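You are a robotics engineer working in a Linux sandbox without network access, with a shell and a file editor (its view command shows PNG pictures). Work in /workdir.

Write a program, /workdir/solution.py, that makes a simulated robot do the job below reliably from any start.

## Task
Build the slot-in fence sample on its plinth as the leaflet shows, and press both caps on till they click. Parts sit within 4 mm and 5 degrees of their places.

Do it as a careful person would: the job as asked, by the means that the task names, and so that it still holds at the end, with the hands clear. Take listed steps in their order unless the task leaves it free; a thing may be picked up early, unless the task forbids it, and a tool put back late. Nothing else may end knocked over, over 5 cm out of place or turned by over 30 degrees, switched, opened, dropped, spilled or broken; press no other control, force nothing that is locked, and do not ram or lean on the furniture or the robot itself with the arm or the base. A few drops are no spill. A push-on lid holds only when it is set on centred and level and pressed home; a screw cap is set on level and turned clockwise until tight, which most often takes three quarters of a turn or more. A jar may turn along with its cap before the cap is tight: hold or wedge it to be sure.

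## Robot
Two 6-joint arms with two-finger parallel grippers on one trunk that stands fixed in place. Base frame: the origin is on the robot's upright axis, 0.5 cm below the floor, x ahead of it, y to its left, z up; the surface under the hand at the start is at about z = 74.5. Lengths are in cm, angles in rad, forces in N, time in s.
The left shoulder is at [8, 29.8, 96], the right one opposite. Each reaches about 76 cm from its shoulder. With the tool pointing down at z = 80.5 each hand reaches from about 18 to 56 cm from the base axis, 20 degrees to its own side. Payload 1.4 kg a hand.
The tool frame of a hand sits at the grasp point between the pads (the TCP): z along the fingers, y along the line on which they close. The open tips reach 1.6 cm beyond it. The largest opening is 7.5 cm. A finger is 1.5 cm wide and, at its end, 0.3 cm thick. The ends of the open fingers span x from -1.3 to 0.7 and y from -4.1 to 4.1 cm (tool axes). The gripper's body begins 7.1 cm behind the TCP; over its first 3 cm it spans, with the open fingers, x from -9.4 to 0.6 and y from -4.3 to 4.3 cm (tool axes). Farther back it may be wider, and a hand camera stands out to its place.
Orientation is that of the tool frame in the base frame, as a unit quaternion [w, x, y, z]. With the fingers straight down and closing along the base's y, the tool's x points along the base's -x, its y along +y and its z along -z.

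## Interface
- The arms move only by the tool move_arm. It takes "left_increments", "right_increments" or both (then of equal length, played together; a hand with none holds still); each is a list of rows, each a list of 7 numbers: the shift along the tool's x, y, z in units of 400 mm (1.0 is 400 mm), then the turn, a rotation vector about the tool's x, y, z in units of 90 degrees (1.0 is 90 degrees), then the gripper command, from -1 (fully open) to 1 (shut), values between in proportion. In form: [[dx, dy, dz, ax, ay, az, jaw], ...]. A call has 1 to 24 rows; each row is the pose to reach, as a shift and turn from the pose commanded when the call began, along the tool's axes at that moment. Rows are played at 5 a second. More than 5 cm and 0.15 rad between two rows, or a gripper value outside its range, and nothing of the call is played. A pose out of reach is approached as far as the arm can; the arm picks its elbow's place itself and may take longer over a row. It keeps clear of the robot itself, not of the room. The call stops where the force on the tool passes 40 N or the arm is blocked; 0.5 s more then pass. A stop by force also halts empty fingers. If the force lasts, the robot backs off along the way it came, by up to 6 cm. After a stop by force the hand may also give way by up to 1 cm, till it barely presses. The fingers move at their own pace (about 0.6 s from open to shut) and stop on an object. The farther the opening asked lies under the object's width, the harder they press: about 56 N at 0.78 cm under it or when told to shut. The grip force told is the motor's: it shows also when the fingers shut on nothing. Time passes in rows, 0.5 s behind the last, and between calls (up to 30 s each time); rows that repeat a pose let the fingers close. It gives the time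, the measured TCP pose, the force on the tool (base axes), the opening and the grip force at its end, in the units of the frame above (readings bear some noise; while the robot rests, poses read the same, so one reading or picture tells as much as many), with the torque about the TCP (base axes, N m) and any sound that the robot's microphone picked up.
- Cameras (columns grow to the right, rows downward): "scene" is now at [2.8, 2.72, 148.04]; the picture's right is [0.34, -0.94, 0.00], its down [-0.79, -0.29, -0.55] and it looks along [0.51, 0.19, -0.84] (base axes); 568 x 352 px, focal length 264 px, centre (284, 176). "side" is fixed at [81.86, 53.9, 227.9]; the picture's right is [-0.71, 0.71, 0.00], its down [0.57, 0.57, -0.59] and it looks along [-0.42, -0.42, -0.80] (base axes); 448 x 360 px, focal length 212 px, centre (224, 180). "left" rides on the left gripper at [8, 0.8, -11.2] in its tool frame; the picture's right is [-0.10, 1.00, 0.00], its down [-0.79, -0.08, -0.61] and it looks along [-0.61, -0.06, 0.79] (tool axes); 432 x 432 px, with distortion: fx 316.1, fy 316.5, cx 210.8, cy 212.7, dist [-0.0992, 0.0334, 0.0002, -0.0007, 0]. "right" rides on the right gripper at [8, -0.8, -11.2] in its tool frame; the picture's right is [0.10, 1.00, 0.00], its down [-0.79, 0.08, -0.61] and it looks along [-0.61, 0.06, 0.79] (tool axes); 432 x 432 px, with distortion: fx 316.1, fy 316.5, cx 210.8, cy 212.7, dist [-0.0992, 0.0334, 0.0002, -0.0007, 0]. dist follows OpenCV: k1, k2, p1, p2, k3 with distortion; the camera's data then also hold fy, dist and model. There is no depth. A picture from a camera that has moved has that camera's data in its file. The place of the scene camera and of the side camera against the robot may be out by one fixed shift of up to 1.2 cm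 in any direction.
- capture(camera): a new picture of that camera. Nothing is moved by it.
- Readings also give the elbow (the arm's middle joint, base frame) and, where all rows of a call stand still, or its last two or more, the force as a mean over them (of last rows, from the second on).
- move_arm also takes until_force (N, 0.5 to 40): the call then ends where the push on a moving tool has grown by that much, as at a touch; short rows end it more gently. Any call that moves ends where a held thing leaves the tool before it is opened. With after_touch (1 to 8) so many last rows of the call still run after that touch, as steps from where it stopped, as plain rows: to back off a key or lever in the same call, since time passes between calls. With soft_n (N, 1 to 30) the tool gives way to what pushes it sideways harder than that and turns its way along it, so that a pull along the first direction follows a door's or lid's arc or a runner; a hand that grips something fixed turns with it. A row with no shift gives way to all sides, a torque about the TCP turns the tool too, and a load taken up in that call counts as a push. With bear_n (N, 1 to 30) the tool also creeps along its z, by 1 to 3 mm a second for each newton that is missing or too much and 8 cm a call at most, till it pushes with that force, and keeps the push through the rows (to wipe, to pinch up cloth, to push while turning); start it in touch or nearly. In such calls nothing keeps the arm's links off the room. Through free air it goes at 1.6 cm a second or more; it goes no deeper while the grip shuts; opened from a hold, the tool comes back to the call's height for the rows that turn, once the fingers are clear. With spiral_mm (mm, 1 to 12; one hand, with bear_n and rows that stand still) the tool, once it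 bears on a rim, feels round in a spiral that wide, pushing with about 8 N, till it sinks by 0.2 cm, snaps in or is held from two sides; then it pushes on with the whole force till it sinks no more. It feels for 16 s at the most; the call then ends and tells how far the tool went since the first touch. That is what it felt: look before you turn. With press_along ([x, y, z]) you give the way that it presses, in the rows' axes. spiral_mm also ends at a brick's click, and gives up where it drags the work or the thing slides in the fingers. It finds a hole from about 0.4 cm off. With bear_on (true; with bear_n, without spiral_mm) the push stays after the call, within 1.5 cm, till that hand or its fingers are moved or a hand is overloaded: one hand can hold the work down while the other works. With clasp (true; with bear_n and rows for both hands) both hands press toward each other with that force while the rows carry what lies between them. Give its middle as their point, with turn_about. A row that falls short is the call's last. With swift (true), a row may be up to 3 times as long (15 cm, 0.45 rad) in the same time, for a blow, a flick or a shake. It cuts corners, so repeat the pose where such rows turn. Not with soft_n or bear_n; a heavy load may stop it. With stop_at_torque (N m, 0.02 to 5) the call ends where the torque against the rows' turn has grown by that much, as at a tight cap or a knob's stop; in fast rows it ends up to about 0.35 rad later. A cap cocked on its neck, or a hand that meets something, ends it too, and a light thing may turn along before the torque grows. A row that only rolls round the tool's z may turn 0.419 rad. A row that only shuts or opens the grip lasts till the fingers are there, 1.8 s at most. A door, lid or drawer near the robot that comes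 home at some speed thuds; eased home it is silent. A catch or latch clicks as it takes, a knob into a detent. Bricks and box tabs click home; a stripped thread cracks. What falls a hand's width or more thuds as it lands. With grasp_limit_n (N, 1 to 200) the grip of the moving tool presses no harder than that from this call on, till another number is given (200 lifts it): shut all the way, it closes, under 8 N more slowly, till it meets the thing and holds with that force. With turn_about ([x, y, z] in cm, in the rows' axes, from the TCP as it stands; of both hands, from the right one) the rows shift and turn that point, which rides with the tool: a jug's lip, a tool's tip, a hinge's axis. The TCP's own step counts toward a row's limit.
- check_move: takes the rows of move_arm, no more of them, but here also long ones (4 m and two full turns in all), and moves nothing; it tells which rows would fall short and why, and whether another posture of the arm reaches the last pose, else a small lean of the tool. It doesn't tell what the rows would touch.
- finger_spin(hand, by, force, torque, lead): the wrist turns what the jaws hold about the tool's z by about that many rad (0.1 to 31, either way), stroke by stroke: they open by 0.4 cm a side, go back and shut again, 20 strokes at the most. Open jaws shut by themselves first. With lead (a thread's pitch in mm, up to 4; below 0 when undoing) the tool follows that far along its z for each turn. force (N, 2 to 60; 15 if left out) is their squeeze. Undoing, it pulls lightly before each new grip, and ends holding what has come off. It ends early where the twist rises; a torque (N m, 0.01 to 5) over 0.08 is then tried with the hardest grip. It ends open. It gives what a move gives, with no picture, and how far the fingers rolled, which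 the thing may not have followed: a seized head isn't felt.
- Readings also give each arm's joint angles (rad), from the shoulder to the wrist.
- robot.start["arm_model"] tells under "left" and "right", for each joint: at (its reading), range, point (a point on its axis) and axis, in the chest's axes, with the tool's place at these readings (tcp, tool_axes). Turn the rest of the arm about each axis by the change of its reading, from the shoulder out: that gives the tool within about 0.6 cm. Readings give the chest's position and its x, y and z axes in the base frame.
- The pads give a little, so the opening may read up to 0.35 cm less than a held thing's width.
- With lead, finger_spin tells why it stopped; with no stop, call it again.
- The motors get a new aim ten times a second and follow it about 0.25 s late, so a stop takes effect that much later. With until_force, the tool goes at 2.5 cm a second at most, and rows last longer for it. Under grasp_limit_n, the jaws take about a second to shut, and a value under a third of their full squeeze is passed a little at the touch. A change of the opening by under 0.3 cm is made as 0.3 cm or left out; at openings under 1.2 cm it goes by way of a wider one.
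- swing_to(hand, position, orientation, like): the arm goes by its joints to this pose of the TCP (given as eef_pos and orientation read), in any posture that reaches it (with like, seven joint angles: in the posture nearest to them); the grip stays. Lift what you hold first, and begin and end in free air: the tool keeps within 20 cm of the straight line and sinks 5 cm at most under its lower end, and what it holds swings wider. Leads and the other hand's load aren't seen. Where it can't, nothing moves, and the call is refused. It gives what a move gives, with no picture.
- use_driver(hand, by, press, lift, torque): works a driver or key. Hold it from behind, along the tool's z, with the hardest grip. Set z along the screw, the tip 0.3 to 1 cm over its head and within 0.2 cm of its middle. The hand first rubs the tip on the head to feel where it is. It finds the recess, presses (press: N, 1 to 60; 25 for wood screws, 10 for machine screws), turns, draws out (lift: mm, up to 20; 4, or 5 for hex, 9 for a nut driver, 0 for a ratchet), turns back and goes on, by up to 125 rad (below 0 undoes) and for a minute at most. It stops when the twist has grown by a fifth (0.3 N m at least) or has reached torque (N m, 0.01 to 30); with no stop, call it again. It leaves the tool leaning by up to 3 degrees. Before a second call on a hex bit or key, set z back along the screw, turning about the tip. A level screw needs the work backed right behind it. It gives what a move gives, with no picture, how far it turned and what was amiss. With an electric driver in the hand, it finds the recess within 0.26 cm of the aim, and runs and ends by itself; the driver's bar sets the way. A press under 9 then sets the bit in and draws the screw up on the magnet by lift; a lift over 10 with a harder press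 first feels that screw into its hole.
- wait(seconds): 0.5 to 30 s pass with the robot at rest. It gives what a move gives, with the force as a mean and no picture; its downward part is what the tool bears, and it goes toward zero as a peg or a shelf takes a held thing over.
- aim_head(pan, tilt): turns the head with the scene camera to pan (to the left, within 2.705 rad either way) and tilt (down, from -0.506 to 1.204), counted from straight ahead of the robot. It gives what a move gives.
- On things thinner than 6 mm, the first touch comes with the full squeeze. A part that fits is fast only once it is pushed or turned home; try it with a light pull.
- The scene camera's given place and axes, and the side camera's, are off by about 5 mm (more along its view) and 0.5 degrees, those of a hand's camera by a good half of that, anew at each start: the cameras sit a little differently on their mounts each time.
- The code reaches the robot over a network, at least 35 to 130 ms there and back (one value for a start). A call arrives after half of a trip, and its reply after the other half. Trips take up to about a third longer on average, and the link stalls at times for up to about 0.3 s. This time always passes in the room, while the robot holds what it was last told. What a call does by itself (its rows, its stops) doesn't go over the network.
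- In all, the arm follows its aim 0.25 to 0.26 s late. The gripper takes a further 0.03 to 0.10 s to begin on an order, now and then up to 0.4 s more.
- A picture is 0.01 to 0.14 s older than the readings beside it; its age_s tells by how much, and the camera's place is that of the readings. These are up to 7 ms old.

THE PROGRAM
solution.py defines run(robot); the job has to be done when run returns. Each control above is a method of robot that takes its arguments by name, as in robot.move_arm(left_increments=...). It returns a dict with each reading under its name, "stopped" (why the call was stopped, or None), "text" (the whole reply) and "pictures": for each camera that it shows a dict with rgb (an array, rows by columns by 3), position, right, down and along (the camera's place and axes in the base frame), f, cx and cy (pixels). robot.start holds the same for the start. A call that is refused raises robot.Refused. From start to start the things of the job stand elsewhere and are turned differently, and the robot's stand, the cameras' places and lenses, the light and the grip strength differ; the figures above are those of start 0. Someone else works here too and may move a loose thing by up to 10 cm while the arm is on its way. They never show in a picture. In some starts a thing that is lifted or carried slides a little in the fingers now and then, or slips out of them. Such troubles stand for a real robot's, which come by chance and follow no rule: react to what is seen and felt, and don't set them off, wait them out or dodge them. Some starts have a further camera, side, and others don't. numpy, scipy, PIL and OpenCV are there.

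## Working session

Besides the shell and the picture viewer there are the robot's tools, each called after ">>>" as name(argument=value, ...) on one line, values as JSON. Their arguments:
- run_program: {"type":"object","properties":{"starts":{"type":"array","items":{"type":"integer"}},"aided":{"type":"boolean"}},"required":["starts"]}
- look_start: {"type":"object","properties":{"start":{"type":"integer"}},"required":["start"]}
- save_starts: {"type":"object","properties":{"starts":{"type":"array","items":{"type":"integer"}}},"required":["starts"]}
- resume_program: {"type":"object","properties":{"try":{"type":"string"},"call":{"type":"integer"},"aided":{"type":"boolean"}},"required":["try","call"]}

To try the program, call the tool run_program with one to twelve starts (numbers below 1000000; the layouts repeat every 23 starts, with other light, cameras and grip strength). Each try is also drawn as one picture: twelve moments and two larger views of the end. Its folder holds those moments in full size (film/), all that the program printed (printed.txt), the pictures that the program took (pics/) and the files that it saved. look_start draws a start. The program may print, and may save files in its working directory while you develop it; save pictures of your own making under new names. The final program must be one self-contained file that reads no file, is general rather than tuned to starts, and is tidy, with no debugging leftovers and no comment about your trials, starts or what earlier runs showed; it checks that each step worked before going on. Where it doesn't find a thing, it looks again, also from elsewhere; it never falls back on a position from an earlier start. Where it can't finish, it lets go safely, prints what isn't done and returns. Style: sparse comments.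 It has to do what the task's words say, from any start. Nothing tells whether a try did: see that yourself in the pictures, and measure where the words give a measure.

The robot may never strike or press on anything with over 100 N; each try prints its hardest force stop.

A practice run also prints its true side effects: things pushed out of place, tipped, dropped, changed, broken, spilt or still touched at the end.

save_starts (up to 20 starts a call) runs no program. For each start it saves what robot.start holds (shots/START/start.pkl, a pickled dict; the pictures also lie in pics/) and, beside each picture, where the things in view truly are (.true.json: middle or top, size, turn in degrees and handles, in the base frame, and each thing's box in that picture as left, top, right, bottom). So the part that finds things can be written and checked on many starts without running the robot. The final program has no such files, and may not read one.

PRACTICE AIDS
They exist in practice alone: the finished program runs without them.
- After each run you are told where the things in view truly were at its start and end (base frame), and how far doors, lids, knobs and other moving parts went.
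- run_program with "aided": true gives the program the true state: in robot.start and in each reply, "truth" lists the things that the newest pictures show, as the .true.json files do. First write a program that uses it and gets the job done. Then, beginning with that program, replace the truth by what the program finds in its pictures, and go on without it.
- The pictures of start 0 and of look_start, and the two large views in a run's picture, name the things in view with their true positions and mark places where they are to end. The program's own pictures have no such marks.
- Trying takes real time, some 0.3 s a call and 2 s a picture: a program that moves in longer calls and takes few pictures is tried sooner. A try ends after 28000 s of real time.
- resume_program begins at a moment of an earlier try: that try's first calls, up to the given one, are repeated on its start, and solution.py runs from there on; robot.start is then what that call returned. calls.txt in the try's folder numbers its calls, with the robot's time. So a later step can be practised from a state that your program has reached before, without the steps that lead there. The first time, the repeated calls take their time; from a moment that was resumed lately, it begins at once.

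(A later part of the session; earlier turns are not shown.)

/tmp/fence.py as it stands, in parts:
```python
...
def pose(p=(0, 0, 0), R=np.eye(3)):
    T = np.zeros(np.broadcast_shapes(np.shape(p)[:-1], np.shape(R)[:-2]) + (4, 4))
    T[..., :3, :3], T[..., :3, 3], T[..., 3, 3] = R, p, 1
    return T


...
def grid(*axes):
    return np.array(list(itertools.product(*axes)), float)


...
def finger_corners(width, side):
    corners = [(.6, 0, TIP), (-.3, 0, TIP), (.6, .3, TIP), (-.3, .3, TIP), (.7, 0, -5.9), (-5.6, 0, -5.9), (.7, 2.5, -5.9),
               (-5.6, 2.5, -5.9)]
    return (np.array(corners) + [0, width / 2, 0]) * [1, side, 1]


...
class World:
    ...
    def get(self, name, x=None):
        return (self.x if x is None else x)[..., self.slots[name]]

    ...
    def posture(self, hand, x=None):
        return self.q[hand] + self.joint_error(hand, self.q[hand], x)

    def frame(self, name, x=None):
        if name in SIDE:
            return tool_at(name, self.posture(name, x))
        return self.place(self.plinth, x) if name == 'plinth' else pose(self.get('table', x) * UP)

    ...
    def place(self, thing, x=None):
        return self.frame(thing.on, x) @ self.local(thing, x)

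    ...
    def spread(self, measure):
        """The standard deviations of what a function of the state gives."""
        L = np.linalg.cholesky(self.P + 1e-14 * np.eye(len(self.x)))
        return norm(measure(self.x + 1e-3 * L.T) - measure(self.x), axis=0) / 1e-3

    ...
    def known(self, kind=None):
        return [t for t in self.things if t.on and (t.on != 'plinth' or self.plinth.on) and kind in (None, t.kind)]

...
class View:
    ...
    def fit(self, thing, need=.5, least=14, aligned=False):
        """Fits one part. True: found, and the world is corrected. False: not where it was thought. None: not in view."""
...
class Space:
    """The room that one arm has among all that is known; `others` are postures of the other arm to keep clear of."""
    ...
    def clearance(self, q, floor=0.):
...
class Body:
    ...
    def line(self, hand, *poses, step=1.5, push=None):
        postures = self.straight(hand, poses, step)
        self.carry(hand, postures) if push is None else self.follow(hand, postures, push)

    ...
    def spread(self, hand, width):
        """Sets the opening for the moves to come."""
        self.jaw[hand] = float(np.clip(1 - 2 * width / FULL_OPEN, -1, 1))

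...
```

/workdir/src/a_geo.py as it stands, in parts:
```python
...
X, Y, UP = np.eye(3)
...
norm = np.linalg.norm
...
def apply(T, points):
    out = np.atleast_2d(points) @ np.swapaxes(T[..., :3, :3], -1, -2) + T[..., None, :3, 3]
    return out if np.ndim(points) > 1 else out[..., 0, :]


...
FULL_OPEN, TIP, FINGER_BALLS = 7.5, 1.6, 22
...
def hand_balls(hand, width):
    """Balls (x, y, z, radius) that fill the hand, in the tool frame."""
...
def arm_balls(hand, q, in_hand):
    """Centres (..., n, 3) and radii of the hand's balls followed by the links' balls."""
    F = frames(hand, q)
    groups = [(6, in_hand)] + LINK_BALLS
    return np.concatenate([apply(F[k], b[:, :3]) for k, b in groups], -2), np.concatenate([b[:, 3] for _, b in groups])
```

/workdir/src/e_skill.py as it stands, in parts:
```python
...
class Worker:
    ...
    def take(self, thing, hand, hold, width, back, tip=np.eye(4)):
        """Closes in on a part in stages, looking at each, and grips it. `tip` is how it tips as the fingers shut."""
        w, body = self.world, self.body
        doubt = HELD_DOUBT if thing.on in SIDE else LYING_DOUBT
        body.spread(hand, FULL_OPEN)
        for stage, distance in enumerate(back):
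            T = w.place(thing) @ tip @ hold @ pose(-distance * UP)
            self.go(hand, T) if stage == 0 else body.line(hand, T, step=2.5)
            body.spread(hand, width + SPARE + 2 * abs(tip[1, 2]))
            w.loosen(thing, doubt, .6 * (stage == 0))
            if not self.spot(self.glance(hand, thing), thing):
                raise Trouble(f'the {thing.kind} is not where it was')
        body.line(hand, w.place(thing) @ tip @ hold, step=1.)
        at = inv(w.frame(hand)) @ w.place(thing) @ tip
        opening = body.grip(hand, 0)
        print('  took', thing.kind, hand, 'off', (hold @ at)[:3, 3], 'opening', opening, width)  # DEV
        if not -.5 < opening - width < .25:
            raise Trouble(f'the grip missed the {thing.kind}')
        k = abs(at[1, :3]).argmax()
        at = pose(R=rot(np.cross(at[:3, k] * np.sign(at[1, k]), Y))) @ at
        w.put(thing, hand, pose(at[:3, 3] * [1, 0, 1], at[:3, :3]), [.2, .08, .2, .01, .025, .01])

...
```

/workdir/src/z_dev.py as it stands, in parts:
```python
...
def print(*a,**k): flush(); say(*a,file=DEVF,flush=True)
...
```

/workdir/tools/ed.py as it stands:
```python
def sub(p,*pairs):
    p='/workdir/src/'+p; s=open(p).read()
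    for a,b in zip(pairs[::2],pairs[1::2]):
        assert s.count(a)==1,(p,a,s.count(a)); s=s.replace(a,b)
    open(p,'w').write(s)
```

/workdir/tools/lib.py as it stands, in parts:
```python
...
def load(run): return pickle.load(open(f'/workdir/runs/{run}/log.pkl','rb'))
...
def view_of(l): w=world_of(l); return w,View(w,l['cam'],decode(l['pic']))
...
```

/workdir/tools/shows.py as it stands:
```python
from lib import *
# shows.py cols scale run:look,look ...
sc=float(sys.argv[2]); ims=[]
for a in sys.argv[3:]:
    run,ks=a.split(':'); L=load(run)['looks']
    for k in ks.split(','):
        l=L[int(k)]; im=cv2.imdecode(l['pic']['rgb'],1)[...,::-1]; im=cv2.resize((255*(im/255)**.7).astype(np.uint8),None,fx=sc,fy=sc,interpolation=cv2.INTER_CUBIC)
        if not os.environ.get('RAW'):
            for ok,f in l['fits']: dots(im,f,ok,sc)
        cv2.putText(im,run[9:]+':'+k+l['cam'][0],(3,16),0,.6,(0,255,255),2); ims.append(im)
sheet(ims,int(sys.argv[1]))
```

>>> run_program(starts=[10,11,12,13,14,15,16,17,18,19], aided=true)

```text
start 10: the program ran to its end; ended at 1000 s after 448 calls; force stops 1, the hardest at 40 N; side effects: slot larch2 was dropped, not set down; slot trim4 was dropped, not set down; slot larch5 was dropped, not set down; picture: runs/034_start10/film.png
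truly, at the start (base frame, cm): fence plinth middle [52.5, 21.3, 76.3], turned -79.0 degrees; grooved post middle [61.7, 50.0, 85.5], turned -49.0 degrees; grooved post middle [62.4, -0.2, 85.5], turned -39.0 degrees; fence rail middle [37.9, 54.8, 74.4], turned -97.0 degrees; larch slat middle [36.4, -5.5, 75.0], turned -92.0 degrees; larch slat middle [26.3, 47.4, 75.0], turned -71.0 degrees; larch slat middle [57.6, -12.2, 75.0], turned -67.0 degrees; teal slat middle [52.4, 56.7, 75.0], turned -79.0 degrees; larch slat middle [47.7, 55.5, 75.0], turned -78.0 degrees; fence rail middle [51.5, -10.6, 74.4], turned -76.0 degrees; pyramid cap middle [36.0, 25.1, 74.6], turned -107.0 degrees; pyramid cap middle [37.8, 14.6, 74.6], turned -80.0 degrees
truly, at the end (base frame, cm): fence plinth middle [52.5, 21.3, 76.3], turned -79.0 degrees; grooved post middle [50.4, 32.8, 88.3], turned -79.0 degrees; grooved post middle [54.7, 9.8, 88.3], turned -79.0 degrees; fence rail middle [37.2, 55.1, 74.4], turned -103.0 degrees; larch slat middle [52.5, 21.1, 83.0], turned -79.0 degrees; larch slat middle [38.5, 51.0, 75.0], turned 77.0 degrees; larch slat middle [52.5, 21.2, 86.1], turned -79.0 degrees; teal slat middle [66.4, 25.7, 82.1], turned -12.0 degrees; larch slat middle [52.5, 21.1, 89.3], turned -79.0 degrees; fence rail middle [52.5, 21.1, 80.4], turned -79.0 degrees; pyramid cap middle [36.0, 25.1, 74.6], turned -107.0 degrees; pyramid cap middle [37.8, 14.6, 74.6], turned -80.0 degrees
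T2: rail is not where it was
T4: stopped in row 5 (left hand): force on tool passed its limit at 40 N (
drop larch [-11.  -7.  29.]
T4: -
T5: stopped in row 4 (left hand): held thing left tool; commanded pose is 
drop larch [ -4. -15.  17.]
T5: -
drop teal [ 4. 17. 36.]
T6: -
T6: no way to take it
T6: no way to take it
T6: no way to take it
T6: no way to take it
T6: no way to take it
T6: no way to take it
GAVE UP no way to take it
done 6 calls 448 looks 110 real 1095

start 11: the program ran to its end; ended at 1457 s after 658 calls; force stops 0; side effects: none; picture: runs/034_start11/film.png
truly, at the start (base frame, cm): fence plinth middle [56.1, 16.1, 76.8], turned -82.0 degrees; grooved post middle [64.6, 39.2, 85.8], turned -64.0 degrees; grooved post middle [67.9, -9.5, 85.8], turned -46.0 degrees; fence rail middle [43.7, 48.2, 74.9], turned -82.0 degrees; larch slat middle [45.5, -7.0, 75.5], turned -97.0 degrees; larch slat middle [34.6, 35.0, 75.5], turned -106.0 degrees; larch slat middle [57.8, -18.1, 75.5], turned -80.0 degrees; teal slat middle [50.1, 50.3, 75.5], turned -91.0 degrees; larch slat middle [56.7, 50.1, 75.5], turned -80.0 degrees; fence rail middle [53.7, -19.0, 74.9], turned -84.0 degrees; pyramid cap middle [39.7, 18.8, 75.1], turned -106.0 degrees; pyramid cap middle [43.9, 8.1, 75.1], turned -69.0 degrees
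truly, at the end (base frame, cm): fence plinth middle [56.1, 16.1, 76.8], turned -82.0 degrees; grooved post middle [54.5, 27.5, 88.6], turned -82.0 degrees; grooved post middle [57.8, 4.7, 88.6], turned -81.0 degrees; fence rail middle [56.1, 16.1, 98.4], turned -81.0 degrees; larch slat middle [56.1, 16.0, 89.6], turned 99.0 degrees; larch slat middle [56.1, 16.0, 83.3], turned -82.0 degrees; larch slat middle [56.1, 16.2, 86.5], turned -82.0 degrees; teal slat middle [56.1, 16.0, 92.8], turned 99.0 degrees; larch slat middle [56.1, 16.1, 95.9], turned 99.0 degrees; fence rail middle [56.1, 16.0, 80.8], turned -82.0 degrees; pyramid cap middle [54.5, 27.5, 100.8], turned -82.0 degrees; pyramid cap middle [57.8, 4.7, 100.8], turned 10.0 degrees
drop larch [30. -4. 18.]
T4: -
drop cap [ -1. -17.   9.]
T9: -
drop cap [12. -1. 34.]
T10: -
T10: cap is not where it was
T10: cap is not where it was thought
T10: cap is not where it was
done 11 calls 657 looks 169 real 1673

start 12: the program ran to its end; ended at 1191 s after 565 calls; force stops 0; side effects: none; picture: runs/034_start12/film.png
truly, at the start (base frame, cm): fence plinth middle [56.0, 20.3, 75.9], turned -80.0 degrees; grooved post middle [56.2, 54.9, 84.0], turned -78.0 degrees; grooved post middle [67.0, -2.8, 84.0], turned -46.0 degrees; fence rail middle [37.9, 48.5, 74.2], turned -78.0 degrees; larch slat middle [51.5, -14.8, 74.7], turned -90.0 degrees; larch slat middle [32.5, 37.5, 74.7], turned -97.0 degrees; larch slat middle [60.8, -11.9, 74.7], turned -93.0 degrees; teal slat middle [40.6, 56.0, 74.7], turned -78.0 degrees; larch slat middle [49.2, 47.7, 74.7], turned -80.0 degrees; fence rail middle [38.6, -3.2, 74.2], turned -69.0 degrees; pyramid cap middle [39.3, 21.1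, 74.3], turned -75.0 degrees; pyramid cap middle [43.9, 12.1, 74.3], turned -58.0 degrees
truly, at the end (base frame, cm): fence plinth middle [56.0, 20.3, 75.9], turned -80.0 degrees; grooved post middle [54.3, 30.5, 86.5], turned -80.0 degrees; grooved post middle [57.7, 10.1, 86.5], turned -80.0 degrees; fence rail middle [56.0, 20.2, 95.2], turned 99.0 degrees; larch slat middle [56.0, 20.2, 84.6], turned -80.0 degrees; larch slat middle [56.0, 20.2, 81.7], turned -80.0 degrees; larch slat middle [56.0, 20.2, 93.0], turned 100.0 degrees; teal slat middle [56.0, 20.2, 90.2], turned 100.0 degrees; larch slat middle [56.0, 20.2, 87.4], turned -81.0 degrees; fence rail middle [56.0, 20.2, 79.5], turned -80.0 degrees; pyramid cap middle [51.3, 40.9, 74.3], turned -135.0 degrees; pyramid cap middle [43.9, 12.1, 74.3], turned -58.0 degrees
drop larch [-23.  -6.  23.]
T5: -
T5: larch is not where it was
T5: grip missed larch
T5: right arm fell short
T5: larch lies badly in hand
drop rail [-31. -13.   3.]
T8: -
drop cap [-19.  -4.  27.]
T9: -
T9: cap is not where it was
T9: no way to take it
T9: no way to take it
T9: no way to take it
T9: no way to take it
T9: no way to take it
GAVE UP no way to take it
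done 9 calls 564 looks 145 real 1398

start 13: the program ran to its end; ended at 1393 s after 634 calls; force stops 1, the hardest at 40 N; side effects: none; picture: runs/034_start13/film.png
truly, at the start (base frame, cm): fence plinth middle [56.9, 3.0, 75.7], turned -99.0 degrees; grooved post middle [73.4, 28.1, 84.0], turned -82.0 degrees; grooved post middle [58.3, -19.1, 84.0], turned -66.0 degrees; fence rail middle [53.2, 38.4, 73.9], turned -105.0 degrees; larch slat middle [30.8, -12.7, 74.5], turned -104.0 degrees; larch slat middle [41.8, 32.4, 74.5], turned -80.0 degrees; larch slat middle [52.8, -32.5, 74.5], turned -101.0 degrees; teal slat middle [58.4, 34.2, 74.5], turned -100.0 degrees; larch slat middle [65.5, 33.0, 74.5], turned -97.0 degrees; fence rail middle [36.7, -11.5, 73.9], turned -93.0 degrees; pyramid cap middle [45.4, 5.6, 74.1], turned -105.0 degrees; pyramid cap middle [43.5, -2.0, 74.1], turned -97.0 degrees
truly, at the end (base frame, cm): fence plinth middle [56.9, 2.9, 75.7], turned -99.0 degrees; grooved post middle [58.6, 13.4, 86.6], turned -99.0 degrees; grooved post middle [55.2, -7.6, 86.6], turned -99.0 degrees; fence rail middle [56.9, 2.8, 95.6], turned 81.0 degrees; larch slat middle [56.9, 2.9, 81.7], turned -99.0 degrees; larch slat middle [56.9, 2.8, 84.6], turned 81.0 degrees; larch slat middle [56.9, 2.8, 87.5], turned -99.0 degrees; teal slat middle [56.9, 2.8, 90.4], turned -99.0 degrees; larch slat middle [56.9, 3.0, 93.3], turned 81.0 degrees; fence rail middle [56.9, 2.8, 79.4], turned 81.0 degrees; pyramid cap middle [55.2, -7.6, 97.9], turned -99.0 degrees; pyramid cap middle [58.6, 13.4, 97.9], turned -99.0 degrees
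drop larch [  1. -16.  21.]
T4: -
drop larch [  1. -19.  17.]
T7: -
T9: stopped in row 6 (left hand): force on tool passed its limit at 40 N (
drop cap [-17.   2.  34.]
T9: -
T10: cap is not where it was
drop cap [ 2. -9. 24.]
T10: -
done 11 calls 634 looks 149 real 1622

start 14: the program ran to its end; ended at 1438 s after 662 calls; force stops 0; side effects: none; picture: runs/034_start14/film.png
truly, at the start (base frame, cm): fence plinth middle [57.9, 13.3, 77.2], turned -82.0 degrees; grooved post middle [66.5, 39.1, 86.0], turned -109.0 degrees; grooved post middle [62.9, -12.1, 86.0], turned -59.0 degrees; fence rail middle [45.4, 45.4, 75.2], turned -89.0 degrees; larch slat middle [38.0, -13.8, 75.9], turned -119.0 degrees; larch slat middle [38.2, 40.9, 75.9], turned -98.0 degrees; larch slat middle [54.6, -18.5, 75.9], turned -93.0 degrees; teal slat middle [53.1, 45.4, 75.9], turned -84.0 degrees; larch slat middle [59.0, 47.4, 75.9], turned -99.0 degrees; fence rail middle [49.3, -21.1, 75.2], turned -88.0 degrees; pyramid cap middle [45.8, 17.4, 75.5], turned -89.0 degrees; pyramid cap middle [43.1, 3.9, 75.5], turned -104.0 degrees
truly, at the end (base frame, cm): fence plinth middle [57.9, 13.3, 77.2], turned -82.0 degrees; grooved post middle [56.3, 24.5, 88.8], turned -82.0 degrees; grooved post middle [59.5, 2.0, 88.8], turned -82.0 degrees; fence rail middle [57.9, 13.3, 98.5], turned 98.0 degrees; larch slat middle [57.9, 13.2, 83.6], turned 98.0 degrees; larch slat middle [57.9, 13.2, 86.7], turned -82.0 degrees; larch slat middle [57.9, 13.4, 89.8], turned -82.0 degrees; teal slat middle [57.9, 13.2, 92.9], turned 98.0 degrees; larch slat middle [57.9, 13.3, 96.0], turned -82.0 degrees; fence rail middle [57.9, 13.4, 81.1], turned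 -82.0 degrees; pyramid cap middle [59.5, 2.0, 100.9], turned -173.0 degrees; pyramid cap middle [56.3, 24.5, 100.9], turned 7.0 degrees
drop larch [-13. -20.  11.]
T7: -
drop rail [-15. -19.  16.]
T8: -
T8: rail is not where it was
drop cap [-10.  -1.  34.]
T9: -
T9: cap did not go in
T9: cap is not made out over its place
drop cap [ -1. -29.   6.]
T10: -
done 11 calls 662 looks 161 real 1718

start 15: the program ran to its end; ended at 1728 s after 759 calls; force stops 0; side effects: none; picture: runs/034_start15/film.png
truly, at the start (base frame, cm): fence plinth middle [54.0, 14.7, 76.4], turned -81.0 degrees; grooved post middle [62.7, 39.9, 84.4], turned -80.0 degrees; grooved post middle [61.9, -13.1, 84.4], turned -70.0 degrees; fence rail middle [33.2, 35.5, 74.7], turned -97.0 degrees; larch slat middle [37.6, -14.2, 75.3], turned -110.0 degrees; larch slat middle [40.5, 50.9, 75.3], turned -72.0 degrees; larch slat middle [55.9, -15.9, 75.3], turned -75.0 degrees; teal slat middle [49.6, 46.8, 75.3], turned -87.0 degrees; larch slat middle [55.3, 46.5, 75.3], turned -71.0 degrees; fence rail middle [48.8, -15.8, 74.7], turned -82.0 degrees; pyramid cap middle [39.8, 15.6, 74.9], turned -77.0 degrees; pyramid cap middle [43.7, 6.1, 74.9], turned -83.0 degrees
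truly, at the end (base frame, cm): fence plinth middle [54.0, 14.6, 76.4], turned -81.0 degrees; grooved post middle [52.3, 24.7, 86.9], turned -81.0 degrees; grooved post middle [55.6, 4.5, 86.9], turned -81.0 degrees; fence rail middle [54.0, 14.6, 80.0], turned -81.0 degrees; larch slat middle [54.0, 14.6, 82.2], turned 99.0 degrees; larch slat middle [54.0, 14.6, 87.8], turned -81.0 degrees; larch slat middle [54.0, 14.6, 85.0], turned 99.0 degrees; teal slat middle [53.9, 14.6, 90.6], turned 99.0 degrees; larch slat middle [53.9, 14.7, 93.4], turned -81.0 degrees; fence rail middle [53.9, 14.7, 95.6], turned -81.0 degrees; pyramid cap middle [52.3, 24.7, 97.8], turned -171.0 degrees; pyramid cap middle [55.6, 4.5, 97.8], turned 9.0 degrees
T2: grip missed rail
T2: grip missed rail
T2: grip missed rail
T2: rail is not where it was thought
drop larch [ 26. -15.  15.]
T3: -
drop larch [ 0. -3. 28.]
T7: -
T8: rail is not made out over its place
drop cap [-15.  -9.  15.]
T9: -
T9: cap did not go in
T9: cap did not go in
T9: cap is not where it was
T9: cap is not where it was thought
drop cap [ 16. -15.   7.]
T10: -
done 11 calls 759 looks 181 real 1993

start 16: the program ran to its end; ended at 1301 s after 607 calls; force stops 0; side effects: none; picture: runs/034_start16/film.png
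truly, at the start (base frame, cm): fence plinth middle [58.5, 7.9, 76.4], turned -85.0 degrees; grooved post middle [73.3, 33.1, 85.2], turned -114.0 degrees; grooved post middle [70.0, -21.2, 85.2], turned -54.0 degrees; fence rail middle [47.9, 41.9, 74.5], turned -87.0 degrees; larch slat middle [31.5, -12.7, 75.1], turned -82.0 degrees; larch slat middle [36.1, 40.2, 75.1], turned -55.0 degrees; larch slat middle [54.7, -22.2, 75.1], turned -87.0 degrees; teal slat middle [55.1, 42.4, 75.1], turned -81.0 degrees; larch slat middle [64.2, 40.9, 75.1], turned -98.0 degrees; fence rail middle [48.0, -21.9, 74.5], turned -85.0 degrees; pyramid cap middle [39.9, 15.1, 74.7], turned -126.0 degrees; pyramid cap middle [42.3, 5.0, 74.7], turned -87.0 degrees
truly, at the end (base frame, cm): fence plinth middle [58.5, 7.9, 76.4], turned -85.0 degrees; grooved post middle [57.5, 19.1, 87.9], turned -85.0 degrees; grooved post middle [59.5, -3.4, 87.9], turned -85.0 degrees; fence rail middle [58.5, 7.9, 97.5], turned -85.0 degrees; larch slat middle [58.5, 7.8, 82.8], turned -85.0 degrees; larch slat middle [58.5, 7.8, 85.8], turned -85.0 degrees; larch slat middle [58.5, 7.9, 88.9], turned -85.0 degrees; teal slat middle [58.5, 7.9, 92.0], turned 95.0 degrees; larch slat middle [58.5, 7.9, 95.0], turned 95.0 degrees; fence rail middle [58.5, 8.0, 80.3], turned 95.0 degrees; pyramid cap middle [57.5, 19.1, 99.9], turned -84.0 degrees; pyramid cap middle [59.5, -3.4, 99.9], turned -175.0 degrees
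T2: rail is not where it was
T2: rail lies badly in hand
drop larch [-0. -0. 31.]
T5: -
drop larch [14.  5. 48.]
T7: -
drop cap [ -9. -18.   4.]
T9: -
drop cap [ 9. -8. 18.]
T10: -
done 11 calls 607 looks 145 real 1527

start 17: the program ran to its end; ended at 1200 s after 551 calls; force stops 0; side effects: none; picture: runs/034_start17/film.png
truly, at the start (base frame, cm): fence plinth middle [60.8, 7.6, 76.7], turned -91.0 degrees; grooved post middle [68.2, 38.1, 85.2], turned -113.0 degrees; grooved post middle [61.3, -17.3, 85.2], turned -103.0 degrees; fence rail middle [49.7, 38.0, 74.9], turned -82.0 degrees; larch slat middle [43.8, -10.9, 75.5], turned -87.0 degrees; larch slat middle [40.2, 42.6, 75.5], turned -108.0 degrees; larch slat middle [49.9, -11.8, 75.5], turned -88.0 degrees; teal slat middle [55.5, 40.9, 75.5], turned -91.0 degrees; larch slat middle [60.7, 35.7, 75.5], turned -94.0 degrees; fence rail middle [37.8, -12.5, 74.9], turned -93.0 degrees; pyramid cap middle [43.0, 20.2, 75.1], turned -60.0 degrees; pyramid cap middle [49.4, 12.6, 75.1], turned -85.0 degrees
truly, at the end (base frame, cm): fence plinth middle [60.8, 7.6, 76.7], turned -91.0 degrees; grooved post middle [61.0, 18.4, 87.8], turned -91.0 degrees; grooved post middle [60.5, -3.2, 87.8], turned -92.0 degrees; fence rail middle [60.8, 7.6, 97.0], turned -91.0 degrees; larch slat middle [60.7, 7.7, 82.9], turned 88.0 degrees; larch slat middle [60.7, 7.5, 88.7], turned -92.0 degrees; larch slat middle [60.7, 7.5, 85.8], turned 88.0 degrees; teal slat middle [60.7, 7.6, 91.7], turned -92.0 degrees; larch slat middle [60.7, 7.5, 94.6], turned 88.0 degrees; fence rail middle [60.7, 7.7, 80.5], turned -91.0 degrees; pyramid cap middle [42.8, -24.0, 75.0],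 turned 81.0 degrees; pyramid cap middle [61.0, 18.4, 99.3], turned -91.0 degrees
drop larch [-12.  -7.  34.]
T5: -
T5: larch is not in its place
drop teal [-14. -19.  13.]
T6: -
drop cap [ 4. -2. 37.]
T10: -
T10: cap has swung in fingers
T10: cap lies badly in hand
T10: left arm finds no free way
T10: left arm finds no free way
T10: left arm finds no free way
T10: cap is not where it was thought
GAVE UP the cap is not where it was thought
done 10 calls 551 looks 137 real 1424

start 18: the program ran to its end; ended at 1217 s after 576 calls; force stops 0; side effects: none; picture: runs/034_start18/film.png
truly, at the start (base frame, cm): fence plinth middle [54.1, 16.9, 76.7], turned -83.0 degrees; grooved post middle [65.7, 46.4, 84.6], turned -98.0 degrees; grooved post middle [65.9, -6.7, 84.6], turned -101.0 degrees; fence rail middle [41.5, 44.3, 74.9], turned -89.0 degrees; larch slat middle [41.8, -17.9, 75.5], turned -109.0 degrees; larch slat middle [24.5, 39.3, 75.5], turned -98.0 degrees; larch slat middle [58.2, -13.7, 75.5], turned -75.0 degrees; teal slat middle [48.0, 45.4, 75.5], turned -74.0 degrees; larch slat middle [58.6, 49.4, 75.5], turned -76.0 degrees; fence rail middle [51.7, -18.7, 74.9], turned -78.0 degrees; pyramid cap middle [38.9, 26.0, 75.1], turned -87.0 degrees; pyramid cap middle [44.0, 8.7, 75.1], turned -58.0 degrees
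truly, at the end (base frame, cm): fence plinth middle [54.1, 16.9, 76.7], turned -83.0 degrees; grooved post middle [52.8, 26.9, 87.1], turned -83.0 degrees; grooved post middle [55.3, 6.8, 87.1], turned -83.0 degrees; fence rail middle [54.1, 16.9, 95.7], turned 97.0 degrees; larch slat middle [54.1, 16.8, 82.4], turned -83.0 degrees; larch slat middle [54.1, 16.8, 85.2], turned 97.0 degrees; larch slat middle [54.1, 16.9, 88.0], turned 97.0 degrees; teal slat middle [54.1, 16.9, 90.7], turned -83.0 degrees; larch slat middle [54.1, 16.9, 93.5], turned 97.0 degrees; fence rail middle [54.1, 16.8, 80.2], turned -83.0 degrees; pyramid cap middle [52.8, 26.9, 97.9], turned -82.0 degrees; pyramid cap middle [55.3, 6.8, 97.9], turned -82.0 degrees
T3: larch is not where it was
drop larch [ 22. -12.  10.]
T5: -
drop larch [15. -2. 29.]
T7: -
T8: a part has slipped out
T8: stopped in row 1 (left hand): held thing left tool; commanded pose is 
drop cap [-21.  -6.  14.]
T9: -
drop cap [  7. -11.   4.]
T10: -
done 11 calls 576 looks 142 real 1449

start 19: the program ran to its end; ended at 1572 s after 707 calls; force stops 0; side effects: slot larch1 was dropped, not set down; slot rail0 was dropped, not set down; slot larch2 was dropped, not set down; picture: runs/034_start19/film.png
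truly, at the start (base frame, cm): fence plinth middle [50.8, 25.0, 76.3], turned -70.0 degrees; grooved post middle [58.4, 53.1, 84.9], turned -73.0 degrees; grooved post middle [61.6, 2.1, 84.9], turned -64.0 degrees; fence rail middle [33.5, 52.0, 74.4], turned -78.0 degrees; larch slat middle [35.7, -6.5, 75.0], turned -67.0 degrees; larch slat middle [27.1, 47.9, 75.0], turned -78.0 degrees; larch slat middle [44.5, -9.7, 75.0], turned -74.0 degrees; teal slat middle [39.5, 53.2, 75.0], turned -69.0 degrees; larch slat middle [45.0, 57.4, 75.0], turned -75.0 degrees; fence rail middle [51.6, -11.5, 74.4], turned -82.0 degrees; pyramid cap middle [35.4, 26.5, 74.6], turned -98.0 degrees; pyramid cap middle [41.8, 12.6, 74.6], turned -61.0 degrees
truly, at the end (base frame, cm): fence plinth middle [50.8, 25.0, 76.3], turned -70.0 degrees; grooved post middle [47.1, 35.4, 87.6], turned -71.0 degrees; grooved post middle [54.6, 14.6, 87.6], turned -70.0 degrees; fence rail middle [50.9, 25.1, 97.0], turned -70.0 degrees; larch slat middle [50.9, 24.9, 94.6], turned -70.0 degrees; larch slat middle [50.9, 25.0, 88.5], turned -70.0 degrees; larch slat middle [50.9, 24.9, 82.5], turned -70.0 degrees; teal slat middle [50.9, 24.9, 91.6], turned 110.0 degrees; larch slat middle [50.9, 24.9, 85.5], turned -70.0 degrees; fence rail middle [50.9, 24.9, 80.1], turned -70.0 degrees; pyramid cap middle [54.6, 14.6, 99.3], turned 20.0 degrees; pyramid cap middle [47.1, 35.4, 99.3], turned -71.0 degrees
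drop larch [ 25. -25.   4.]
T3: -
T3: larch lies badly in hand
T3: stopped in row 6 (left hand): held thing left tool; commanded pose is 
drop larch [ -6. -18.  16.]
T4: -
T4: larch is not where it was
T4: grip missed larch
drop larch [29.  6. 32.]
T5: -
T5: stopped in row 4 (right hand): held thing left tool; commanded pose is
drop rail [-19.  10.  26.]
T8: -
drop cap [ -3. -12.  14.]
T9: -
drop cap [ -6. -17.  18.]
T10: -
done 11 calls 707 looks 165 real 1771
```

```bash
cd /workdir/tools && cat tr.sh; ./tr.sh 034 'force on tool' 9 210
```

```text
#!/bin/bash
# tr.sh runprefix pattern lines width
for r in /workdir/runs/$1*; do grep -q "TROUBLE.*$2" $r/dev.txt && { echo "== ${r##*/}"; grep -v '^  look [0-9]* @ [0-9]* s ' $r/dev.txt | grep -B$3 "TROUBLE.*$2" | sed -E 's/ +/ /g; s/\| (plinth|post) n[0-9]+ s[0-9.]+ [0-9.]+ z[0-9]+( \+!? n[0-9]+ s[0-9.]+ [0-9.]+ z[0-9]+)?/P/g; s/([0-9]\.[0-9])[0-9]([] ])/\1\2/g; s/off mm //; s/ deg / /' | cut -c1-${4:-130}; }; done
```

```bash
cd /workdir/tools && grep -h -n "TROUBLE stopped" ../runs/034_start1[03]/dev.txt | cut -c1-400; ./tr.sh 034_start1[03] 'limit' 9 210; ls ../runs/034_start10
```

```text
144:TROUBLE stopped in row 5 (left hand): the force on the tool passed its limit at 40 N (the readings are from after the stop); the commanded pose is now the measured one
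200:TROUBLE stopped in row 4 (left hand): the held thing left the tool; the commanded pose is now the measured one
293:TROUBLE stopped in row 6 (left hand): the force on the tool passed its limit at 40 N (the readings are from after the stop); the commanded pose is now the measured one
== 034_start10
 look 56 @ 234 l P P P | larch n114 s2.2 0.9 z2
SEATED larch 0.6 [ 0.0 -0.9 -1.3] [-0.7 0. 0.2] TRUE [ 2. -0.4 -2. ] y0 t0 
CHECKPOINT p4 234 clock 506.5 real 542
 look 58 @ 238 l P P | larch n120 s1.0 1.0 z0 + n21 s1.0 1.0 z1 | larch n120 s1.0 0.6 z0 +! n25 s1.0 0.4 z0
inspect larch [25.3 48.3 74.3] [-0. -0. 1.] true [26.3, 47.4, 75.0] y-71.0 t0 
fetch larch [25.5 48.2 74.3] cost 1.7 left tip -0 [37.7 23.0 94.7]
 look 59 @ 240 l | larch n84 s5.5 0.9 z1 + n11 s8.0 1.0 z0
 look 60 @ 242 l | larch n86 s7.5 0.9 z1 + n8 s0.4 1.0 z0
 ! 243 stopped in row 5 (left hand): the force on the tool passed its limit at 40 N (the readings are from after the stop); the commanded pose is now the measured one {'stopped in row 5 (left hand)': 'the force
TROUBLE stopped in row 5 (left hand): the force on the tool passed its limit at 40 N (the readings are from after the stop); the commanded pose is now the measured one
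== 034_start13
 look 114 @ 489 r P P | rail n113 s2.1 0.9 z1
SEATED rail 0.6 [ 0. 0.2 -0.6] [ 0.4 -0.1 -0.2] TRUE [ 1. 0.2 -5.4] y-1 t0 
CHECKPOINT p9 489 clock 1063.3 real 1235
 look 116 @ 494 l P | cap n108 s37.7 1.0 z0
inspect cap [48.3 11.3 73.2] [-0. -0. 1.] true [47.7, 12.6, 74.1] y-109.0 t0 
fetch cap [48.3 11.3 73.2] cost 1.2 left tip -0 None
 look 117 @ 496 l P P + n34 s0.7 1.0 z0 | cap n71 s3.8 0.9 z0
 look 118 @ 498 l P P | cap n95 s5.8 0.9 z0
 ! 499 stopped in row 6 (left hand): the force on the tool passed its limit at 40 N (the readings are from after the stop); the commanded pose is now the measured one {'stopped in row 6 (left hand)': 'the force
TROUBLE stopped in row 6 (left hand): the force on the tool passed its limit at 40 N (the readings are from after the stop); the commanded pose is now the measured one
calls.txt
dev.txt
film
film.png
log.pkl
p0.pkl
p1.pkl
p2.pkl
p3.pkl
p4.pkl
p5.pkl
p6.pkl
pics
printed.txt
solution.py
```

```bash
cd /workdir/tools && export OMP_NUM_THREADS=1; cat mv.py; python mv.py 034_start10 239 246; python mv.py 034_start13 495 502; grep -E "^ *(243|244)\b" ../runs/034_start10/calls.txt | cut -c1-300;  RAW= python shows.py 4 1 034_start10:59,60 034_start13:117,118
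```

```text
from lib import *
M=load(sys.argv[1])['moves']
for m in M:
    if int(sys.argv[2])<=m['n']<=int(sys.argv[3]):
        h=m['h']; print(m['n'],h[0],len(m['aims']),'aim',m['aims'][-1],'lag',np.round(1000*(m['aims'][-1]-m['q'])),'exp',np.round(1000*m['expect']),'way',m['way'].astype(int),'F',m['F'])
239 l 16 aim [-0.081  0.121  2.283  0.818  1.877 -1.294] lag [ 3.  6.  5. -8.  6. -8.] exp [ 3. 10.  8. -7.  9. -5.] way [ 1  1  1 -1  1 -1] F [0.3, 0.1, 1.4]
241 l 5 aim [-0.214  0.346  2.451  0.38   1.881 -1.429] lag [ -6.   4.  13. -16.   5. -12.] exp [-3.  9.  6. -7.  9. -6.] way [-1  1  1 -1  1 -1] F [-0.4, -1.1, 1.7]
243 l 5 aim [-0.27   0.493  2.475  0.184  1.883 -1.482] lag [-12.  20.   7. -25.   7. -12.] exp [ -4.   9.   7. -10.   9.  -7.] way [-1  1  1 -1  1 -1] F [0.1, -1.0, 3.5]
495 l 10 aim [ 0.421  0.182  2.597 -0.479  1.62   0.055] lag [  6. -10.  10. -18.  13. -11.] exp [  5. -12.   7. -11.  10.  -7.] way [ 1 -1  1 -1  1 -1] F [1.9, -0.9, -1.5]
497 l 5 aim [ 0.387  0.607  2.313 -0.619  1.589  0.046] lag [ -4.  12. -15.  -5.  -8. -10.] exp [ -4.  14.  -9. -14. -10.  -8.] way [-1  1 -1 -1 -1 -1] F [-1.5, 0.0, 1.6]
499 l 6 aim [ 0.384  0.76   2.164 -0.594  1.588  0.047] lag [ -5.  29. -30.  20.  -7.  -7.] exp [ -4.  14. -10.  12. -10.  -8.] way [-1  1 -1  1 -1 -1] F [-1.5, 1.5, 2.6]
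243 523.8 s move_arm
244 525.9 s wait
```

View /workdir/v/a.png

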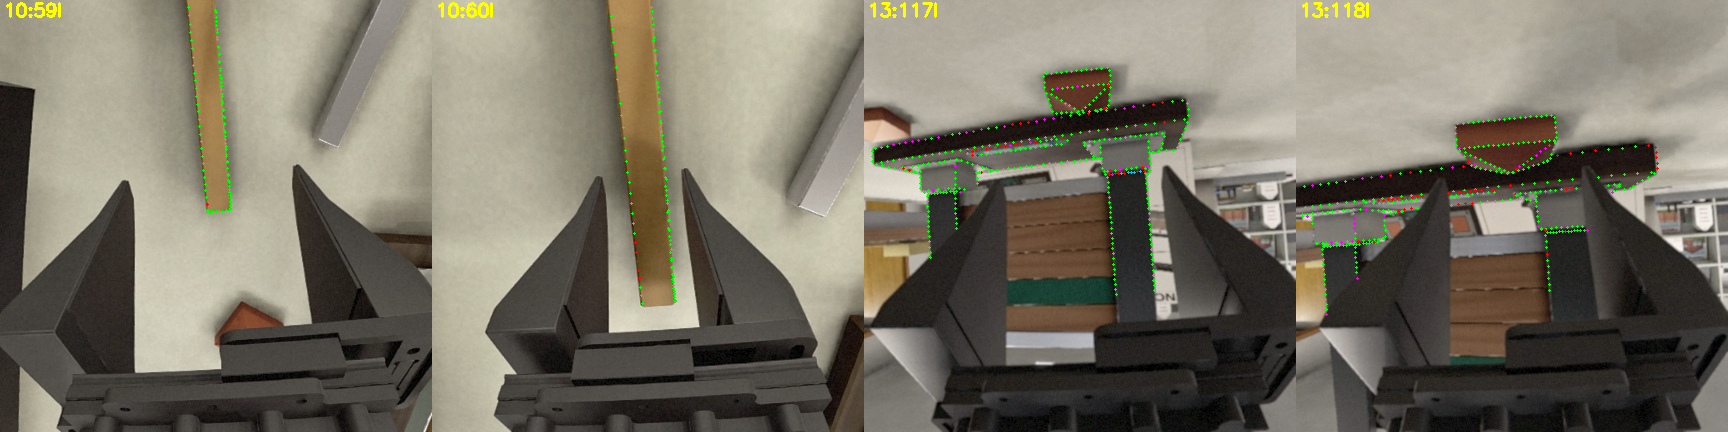

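```bash
cd /workdir/tools && export OMP_NUM_THREADS=1; grep -l "passed its limit" ../runs/0[23]*/dev.txt; cat > lo.py <<'E'
from lib import *
for run,k,n in (('034_start10',60,243),('034_start13',118,499)):
    D=load(run); w,v=view_of(D['looks'][k]); h=v.camera
    t=min([t for t in w.known() if t.on=='table' and t.kind!='plinth'],key=lambda t:norm(w.place(t)[:3,3]-w.frame(h)[:3,3]))
    v.fit(w.plinth,least=24); v.fit(t)
    m=[m for m in D['moves'] if m['n']==n][0]
    def show(q,tag):
        w.q[h]=q; T=w.frame(h); c,r=arm_balls(h,w.posture(h),hand_balls(h,m['op'])); d=c[:,2]-r-w.table
        tips=np.array([apply(T,finger_corners(m['op'],s))[:,2].min()-w.table for s in(1,-1)])
        print(tag,T[:3,3],'z',T[:3,2],'tips',tips,'body',d[FINGER_BALLS:].min().round(2),'clear',Space(w,h,skip=[t],balls=hand_balls(h,m['op'])).clearance(w.posture(h),5.).round(2))
    show(m['q0'],'from'); show(m['aims'][-1]-m['expect'],'aim'); show(m['q'],'end')
    print('doubt',w.spread(lambda x:apply(w.frame(h,x),TIP*UP)[...,2:]-w.get('table',x)))
E
python lo.py; cat ../src/a_geo.py | sed -n '95,198p'
```

```text
../runs/034_start10/dev.txt
../runs/034_start13/dev.txt
from [26.622 44.507 78.396] z [-0.128  0.322 -0.938] tips [3.952 3.987] body 9.06 clear 6.13
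aim [26.264 45.839 74.652] z [-0.119  0.321 -0.94 ] tips [0.226 0.224] body 5.4 clear 4.29
end [26.286 45.67  74.93 ] z [-0.119  0.322 -0.939] tips [0.502 0.504] body 5.66 clear 4.43
doubt [0.081]
from [45.81  12.412 76.275] z [ 0.721 -0.263 -0.641] tips [2.568 2.582] body 2.99 clear 5.69
aim [48.755 11.186 73.77 ] z [ 0.72  -0.259 -0.643] tips [0.067 0.068] body 0.53 clear 2.5
end [48.356 11.304 73.97 ] z [ 0.72  -0.263 -0.643] tips [0.263 0.274] body 0.72 clear 2.91
doubt [0.042]
    return (norm(centres[..., None, :] - others[..., None, :, :], axis=-1) - radii).min(-1)


def faces(corners):
    planes = ConvexHull(corners).equations
    return planes[np.unique(np.round(planes, 5), axis=0, return_index=True)[1]]


def crossed(eye, points, solids, shrink=0.):
    """Which lines from the eye to the points pass through one of the convex solids."""
    out = np.zeros(len(points), bool)
    for planes in solids:
        a = points @ planes[:, :3].T + planes[:, 3] + shrink
        b = eye @ planes[:, :3].T + planes[:, 3] + shrink - a
        t = -a / np.where(b == 0, 1e-12, b)
        out |= np.where(b < 0, t, 0).max(1).clip(0) < np.where(b >= 0, t, 1).min(1).clip(max=1)
    return out


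# ---------------------------------------------------------------- the arms' build

SIDE = {'left': 1, 'right': -1}
OTHER = {'left': 'right', 'right': 'left'}
LIMITS = np.array([[-1.9, 1.9], [-.7, 2.059], [.035, 3.054], [-1.535, 1.535], [.25, 2.89], [-2.059, 2.059]])
UPPER, FORE, FORE_BEND, LINK = 26.4, np.hypot(24.5, 6.), np.arctan2(6., 24.5), 7.4
WRIST_TO_TCP = np.array([4.4, 0., 16.63])
FULL_OPEN, TIP, FINGER_BALLS = 7.5, 1.6, 22
MASSES = [(1, (0, 0, 13), 1.2), (2, (-5, 0, 13), .9), (3, (-4, 0, 5), .45), (4, (0, 0, 0), .4), (6, (-3, 0, -11), .9)]
LINK_BALLS = [(1, np.array([(0, 0, z, 4.2) for z in (8, 14, 20)])),
              (2, np.array([(0, 0, 0, 5.5), (-5, 0, 1, 4.5)] + [(-6, 0, z, 3.6) for z in (6, 11, 16, 20)])),
              (3, np.array([(0, 0, 0, 3.8), (-6.5, 0, LINK, 3.6), (-3, 0, 3.5, 3.)]))]
MAST, BEAM = (pose([-3.8, 0, 120]), np.array([3., 3., 32.])), (pose([5, 0, 86]), np.array([12.3, 42.3, 2.3]))


def shoulder(hand):
    return np.array([6., 30. * SIDE[hand], 96.])


def frames(hand, q):
    """The frames of the six joints and of the tool, for one posture or many."""
    q, s = np.asarray(q, float), SIDE[hand]
    steps = [(2, -s * q[..., 0], [2., 0, 0]), (1, q[..., 1], [0, 0, UPPER]), (1, q[..., 2], [-6., 0, 24.5]),
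             (1, q[..., 3], [0, 0, LINK]), (0, s * (QUARTER - q[..., 4]), [0., 0, 0]), (2, -s * q[..., 5], WRIST_TO_TCP)]
    R, p, out = np.eye(3), shoulder(hand), []
    for axis, angle, link in steps:
        R = R @ turn(axis, angle)
        out.append(pose(p, R))
        p = p + R @ link
    return out + [pose(p, R)]


def tool_at(hand, q):
    return frames(hand, q)[-1]


def solve(hand, T):
    """Elbow-up joint angles for tool poses, and the room left in rad (below 0: out of reach)."""
    s, R = SIDE[hand], T[..., :3, :3]
    w = T[..., :3, 3] - R @ WRIST_TO_TCP - shoulder(hand)
    toward = heading(w)
    R = turn(2, -toward) @ R
    pitch = np.arctan2(R[..., 0, 2], R[..., 2, 2]) % (2 * np.pi)
    tilt = np.arcsin(np.clip(-R[..., 1, 2], -1, 1))
    R = turn(0, -tilt) @ turn(1, -pitch) @ R
    r, h = np.hypot(w[..., 0], w[..., 1]) - 2. - LINK * np.sin(pitch), w[..., 2] - LINK * np.cos(pitch)
    c = (r * r + h * h - UPPER ** 2 - FORE ** 2) / (2 * UPPER * FORE)
    bend = np.arccos(np.clip(c, -1, 1))
    q2 = np.arctan2(r, h) - np.arctan2(FORE * np.sin(bend), UPPER + FORE * np.cos(bend))
    q3 = bend + FORE_BEND
    q = np.stack([-s * toward, q2, q3, pitch - q2 - q3, QUARTER - s * tilt, -s * heading(R[..., 0])], -1)
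    return q, np.minimum(np.minimum(q - LIMITS[:, 0], LIMITS[:, 1] - q).min(-1), .96 - c)


def torques(hand, q, loads):
    """The joint torques (N m) from loads, each given as (frame, point in it, force in base axes)."""
    F, s = np.array(frames(hand, q)), SIDE[hand]
    axes = F[np.arange(6), :3, (2, 1, 1, 1, 0, 2)] * np.array([-s, 1, 1, 1, -s, -s])[:, None]
    return sum((axes * np.cross(apply(F[k], point) - F[:6, :3, 3], force)).sum(1) * (np.arange(6) <= k) / 100
               for k, point, force in loads)


def weight_torques(hand, q):
    return torques(hand, q, [(k, centre, -9.81 * mass * UP) for k, centre, mass in MASSES])


def hand_balls(hand, width):
    """Balls (x, y, z, radius) that fill the hand, in the tool frame."""
    finger = [(-.3, .15, 1.3, .3), (.3, .15, 1.3, .3), (-1.2, .3, 0, .4), (.3, .3, 0, .4), (0, .5, -1.8, .55),
              (-2.2, .5, -1.8, .55), (-.2, .8, -3.6, .8), (-3.6, .8, -3.6, .8), (-.4, 1., -5.6, 1.),
              (-3.4, 1., -5.6, 1.), (-6.4, 1., -5.8, 1.)]
    balls = [(x, s * (width / 2 + y), z, r) for x, y, z, r in finger for s in (1, -1)]
    balls += [(x, y, -8.2, 1.3) for x in (-8.3, -5.7, -3.1, -.5) for y in (-3.3, 0, 3.3)]
    balls += [(-4.4, 0, z, 3.2) for z in (-11.5, -15, -18.5)]
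    side = .8 * SIDE[hand]
    return np.array(balls + [(8.8, side, -12.3, 2.2), (5.2, side, -13, 1.2), (2.8, side, -13, 1.2), (.4, side, -13, 1.2)])


def arm_balls(hand, q, in_hand):
    """Centres (..., n, 3) and radii of the hand's balls followed by the links' balls."""
    F = frames(hand, q)
    groups = [(6, in_hand)] + LINK_BALLS
    return np.concatenate([apply(F[k], b[:, :3]) for k, b in groups], -2), np.concatenate([b[:, 3] for _, b in groups])
```

```bash
cd /workdir/tools && export OMP_NUM_THREADS=1; python - <<'E'
from ed import sub
sub('e_skill.py',"        body.line(hand, w.place(thing) @ tip @ hold, step=1.)\n","        body.line(hand, *w.place(thing) @ tip @ hold @ pose(grid([0], [0], (-1, -.5, -.2, 0))), step=1.)\n")
E
./tr.sh 034_start15 'rail' 7 170 | head -48; ./tr.sh 034_start16 'rail' 9 170
```

```text
== 034_start15
CHECKPOINT p2 144 clock 303.7 real 339
 look 35 @ 149 r P P | rail! n80 s2.4 0.4 z0 | rail n120 s2.4 0.6 z0 + n18 s25.5 0.8 z0
inspect rail [ 48.5 -16.4 74.3] [-0. 0. 1.] true [48.8, -15.8, 74.7] y-82.0 t0 
fetch rail [ 48.5 -16.4 74.3] cost 4.9 left tip -34 [35.0 1.2 95.4]
 look 36 @ 153 l | rail n60 s5.9 1.0 z0
 look 37 @ 155 l | rail n65 s9.2 1.0 z2 + n6 s4.5 1.0 z0
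 took rail left off [-0.1 -0.2 -0.3] opening 0.0 1.5917665208537362
TROUBLE the grip missed the rail
 look 39 @ 166 r P | rail n65 s1.0 0.8 z0 +! n10 s1.0 0.5 z0
 fallen rail 2 0.7 0.6 [ 48.6 -16.6 75.0] [ 0.0 -0.0 1. ]
inspect rail [ 48.6 -16.5 74.8] [ 0.0 -0.0 1. ] true [49.7, -15.8, 74.7] y-81.0 t0 
fetch rail [ 48.6 -16.5 75. ] cost 4.0 right tip -34 None
 look 40 @ 169 r | rail n77 s7.5 0.9 z3
 look 41 @ 171 r | rail n72 s4.5 0.7 z0
 took rail right off [ 0.1 -0.0 -0.6] opening 0.0 1.5950223149324543
TROUBLE the grip missed the rail
 look 43 @ 180 r P P | rail! n80 s6.0 0.3 z4 | rail n120 s6.0 0.8 z5 +! n20 s12.2 0.6 z3
 fallen rail 2 0.4 0.5 [ 49.1 -16.6 74.5] [-0.0 -0.1 0.9]
inspect rail [ 49.0 -16.5 74.8 ] [ 0. -0.0 1. ] true [49.7, -15.8, 74.7] y-81.0 t0 
fetch rail [ 49.1 -16.5 74.7] cost 4.9 left tip 34 [32.6 -1.9 88.1]
 look 44 @ 185 l | rail n62 s9.6 1.0 z1 + n6 s5.2 1.0 z0
 look 45 @ 187 l | rail n63 s9.6 1.0 z1 + n6 s1.9 0.8 z1
 took rail left off [ 0.1 0.2 -0.2] opening 0.0 1.5949681349412548
TROUBLE the grip missed the rail
 anchor left False 0.7 0.014
 look 47 @ 199 r P P | rail! n39 s3.7 0.2 z6 | rail! n59 s4.1 0.4 z3
TROUBLE the rail is not where it was thought
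--
low [1. 1. 0.] grip left [ 0. 1. -0. 2.0 -0.8 0. ]
 look 127 @ 547 r P P | rail n37 s5.3 0.7 z1 + n34 s4.1 0.9 z1
 obs True 0.2 [ 2.3 -2.6 -0.7] [-0.1 0.4 -1.2]
 look 128 @ 549 r P P | rail n18 s1.6 0.9 z0 + n25 s0.6 1.0 z0
 obs True 0.0 [-0.7 -0.0 -0.3] [0.0 0. 0. ]
 look 129 @ 551 r P P | rail! n15 s0.7 0.2 z0 + n48 s22.3 0.8 z3 + n49 s17.2 0.8 z3 +! n55 s13.2 0.6 z10 +! n45 s10.7 0.6 z3
 obs True 0.3 [ 1.3 6.7 -0.9 ] [-0.3 0.0 -5.3]
TROUBLE the rail is not made out over its place
== 034_start16
SEATED post 0.6 [-0.1 0.2 0.1] [ 0.1 0.0 -0.6] TRUE [-0.4 -0.8 -0.1] y0 t0 0.33497486263513565
CHECKPOINT p2 136 clock 287.5 real 304
 look 35 @ 140 r P P | rail n80 s1.0 0.9 z0 + n12 s1.0 1.0 z0
inspect rail [ 48.6 -21.5 74.1] [0. 0. 1.] true [48.0, -21.9, 74.5] y-85.0 t0 
fetch rail [ 48.6 -21.5 74.1] cost 1.4 right tip -0 [39.7 -5.7 87.4]
 look 36 @ 142 r P | rail n59 s4.7 0.9 z1 + n6 s5.1 1.0 z0
 look 37 @ 144 r P | rail n50 s7.6 0.7 z13 +! n7 s2.2 0.0 z0
 took rail right off [-0.0 0.2 -0.0] opening 1.7 1.7329094276284476
 look 38 @ 151 l | rail! n53 s7.5 0.4 z1 | rail! n47 s19.3 0.1 z6 | rail! n49 s18.3 0.0 z0 | rail! n67 s16.6 0.1 z8 | rail! n48 s17.0 0.1 z4 | rail! n54 s16.7 0.4 z6 | ra
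TROUBLE the rail is not where it was
 look 39 @ 154 l P P | rail n116 s7.3 0.6 z1 +! n26 s11.4 0.6 z4
examined [39.6 -5.7 87.6] [ 0.0 -0.4 0.8] true [46.4, -3.7, 87.2] y-162.0 t26
TROUBLE the rail lies badly in the hand
```

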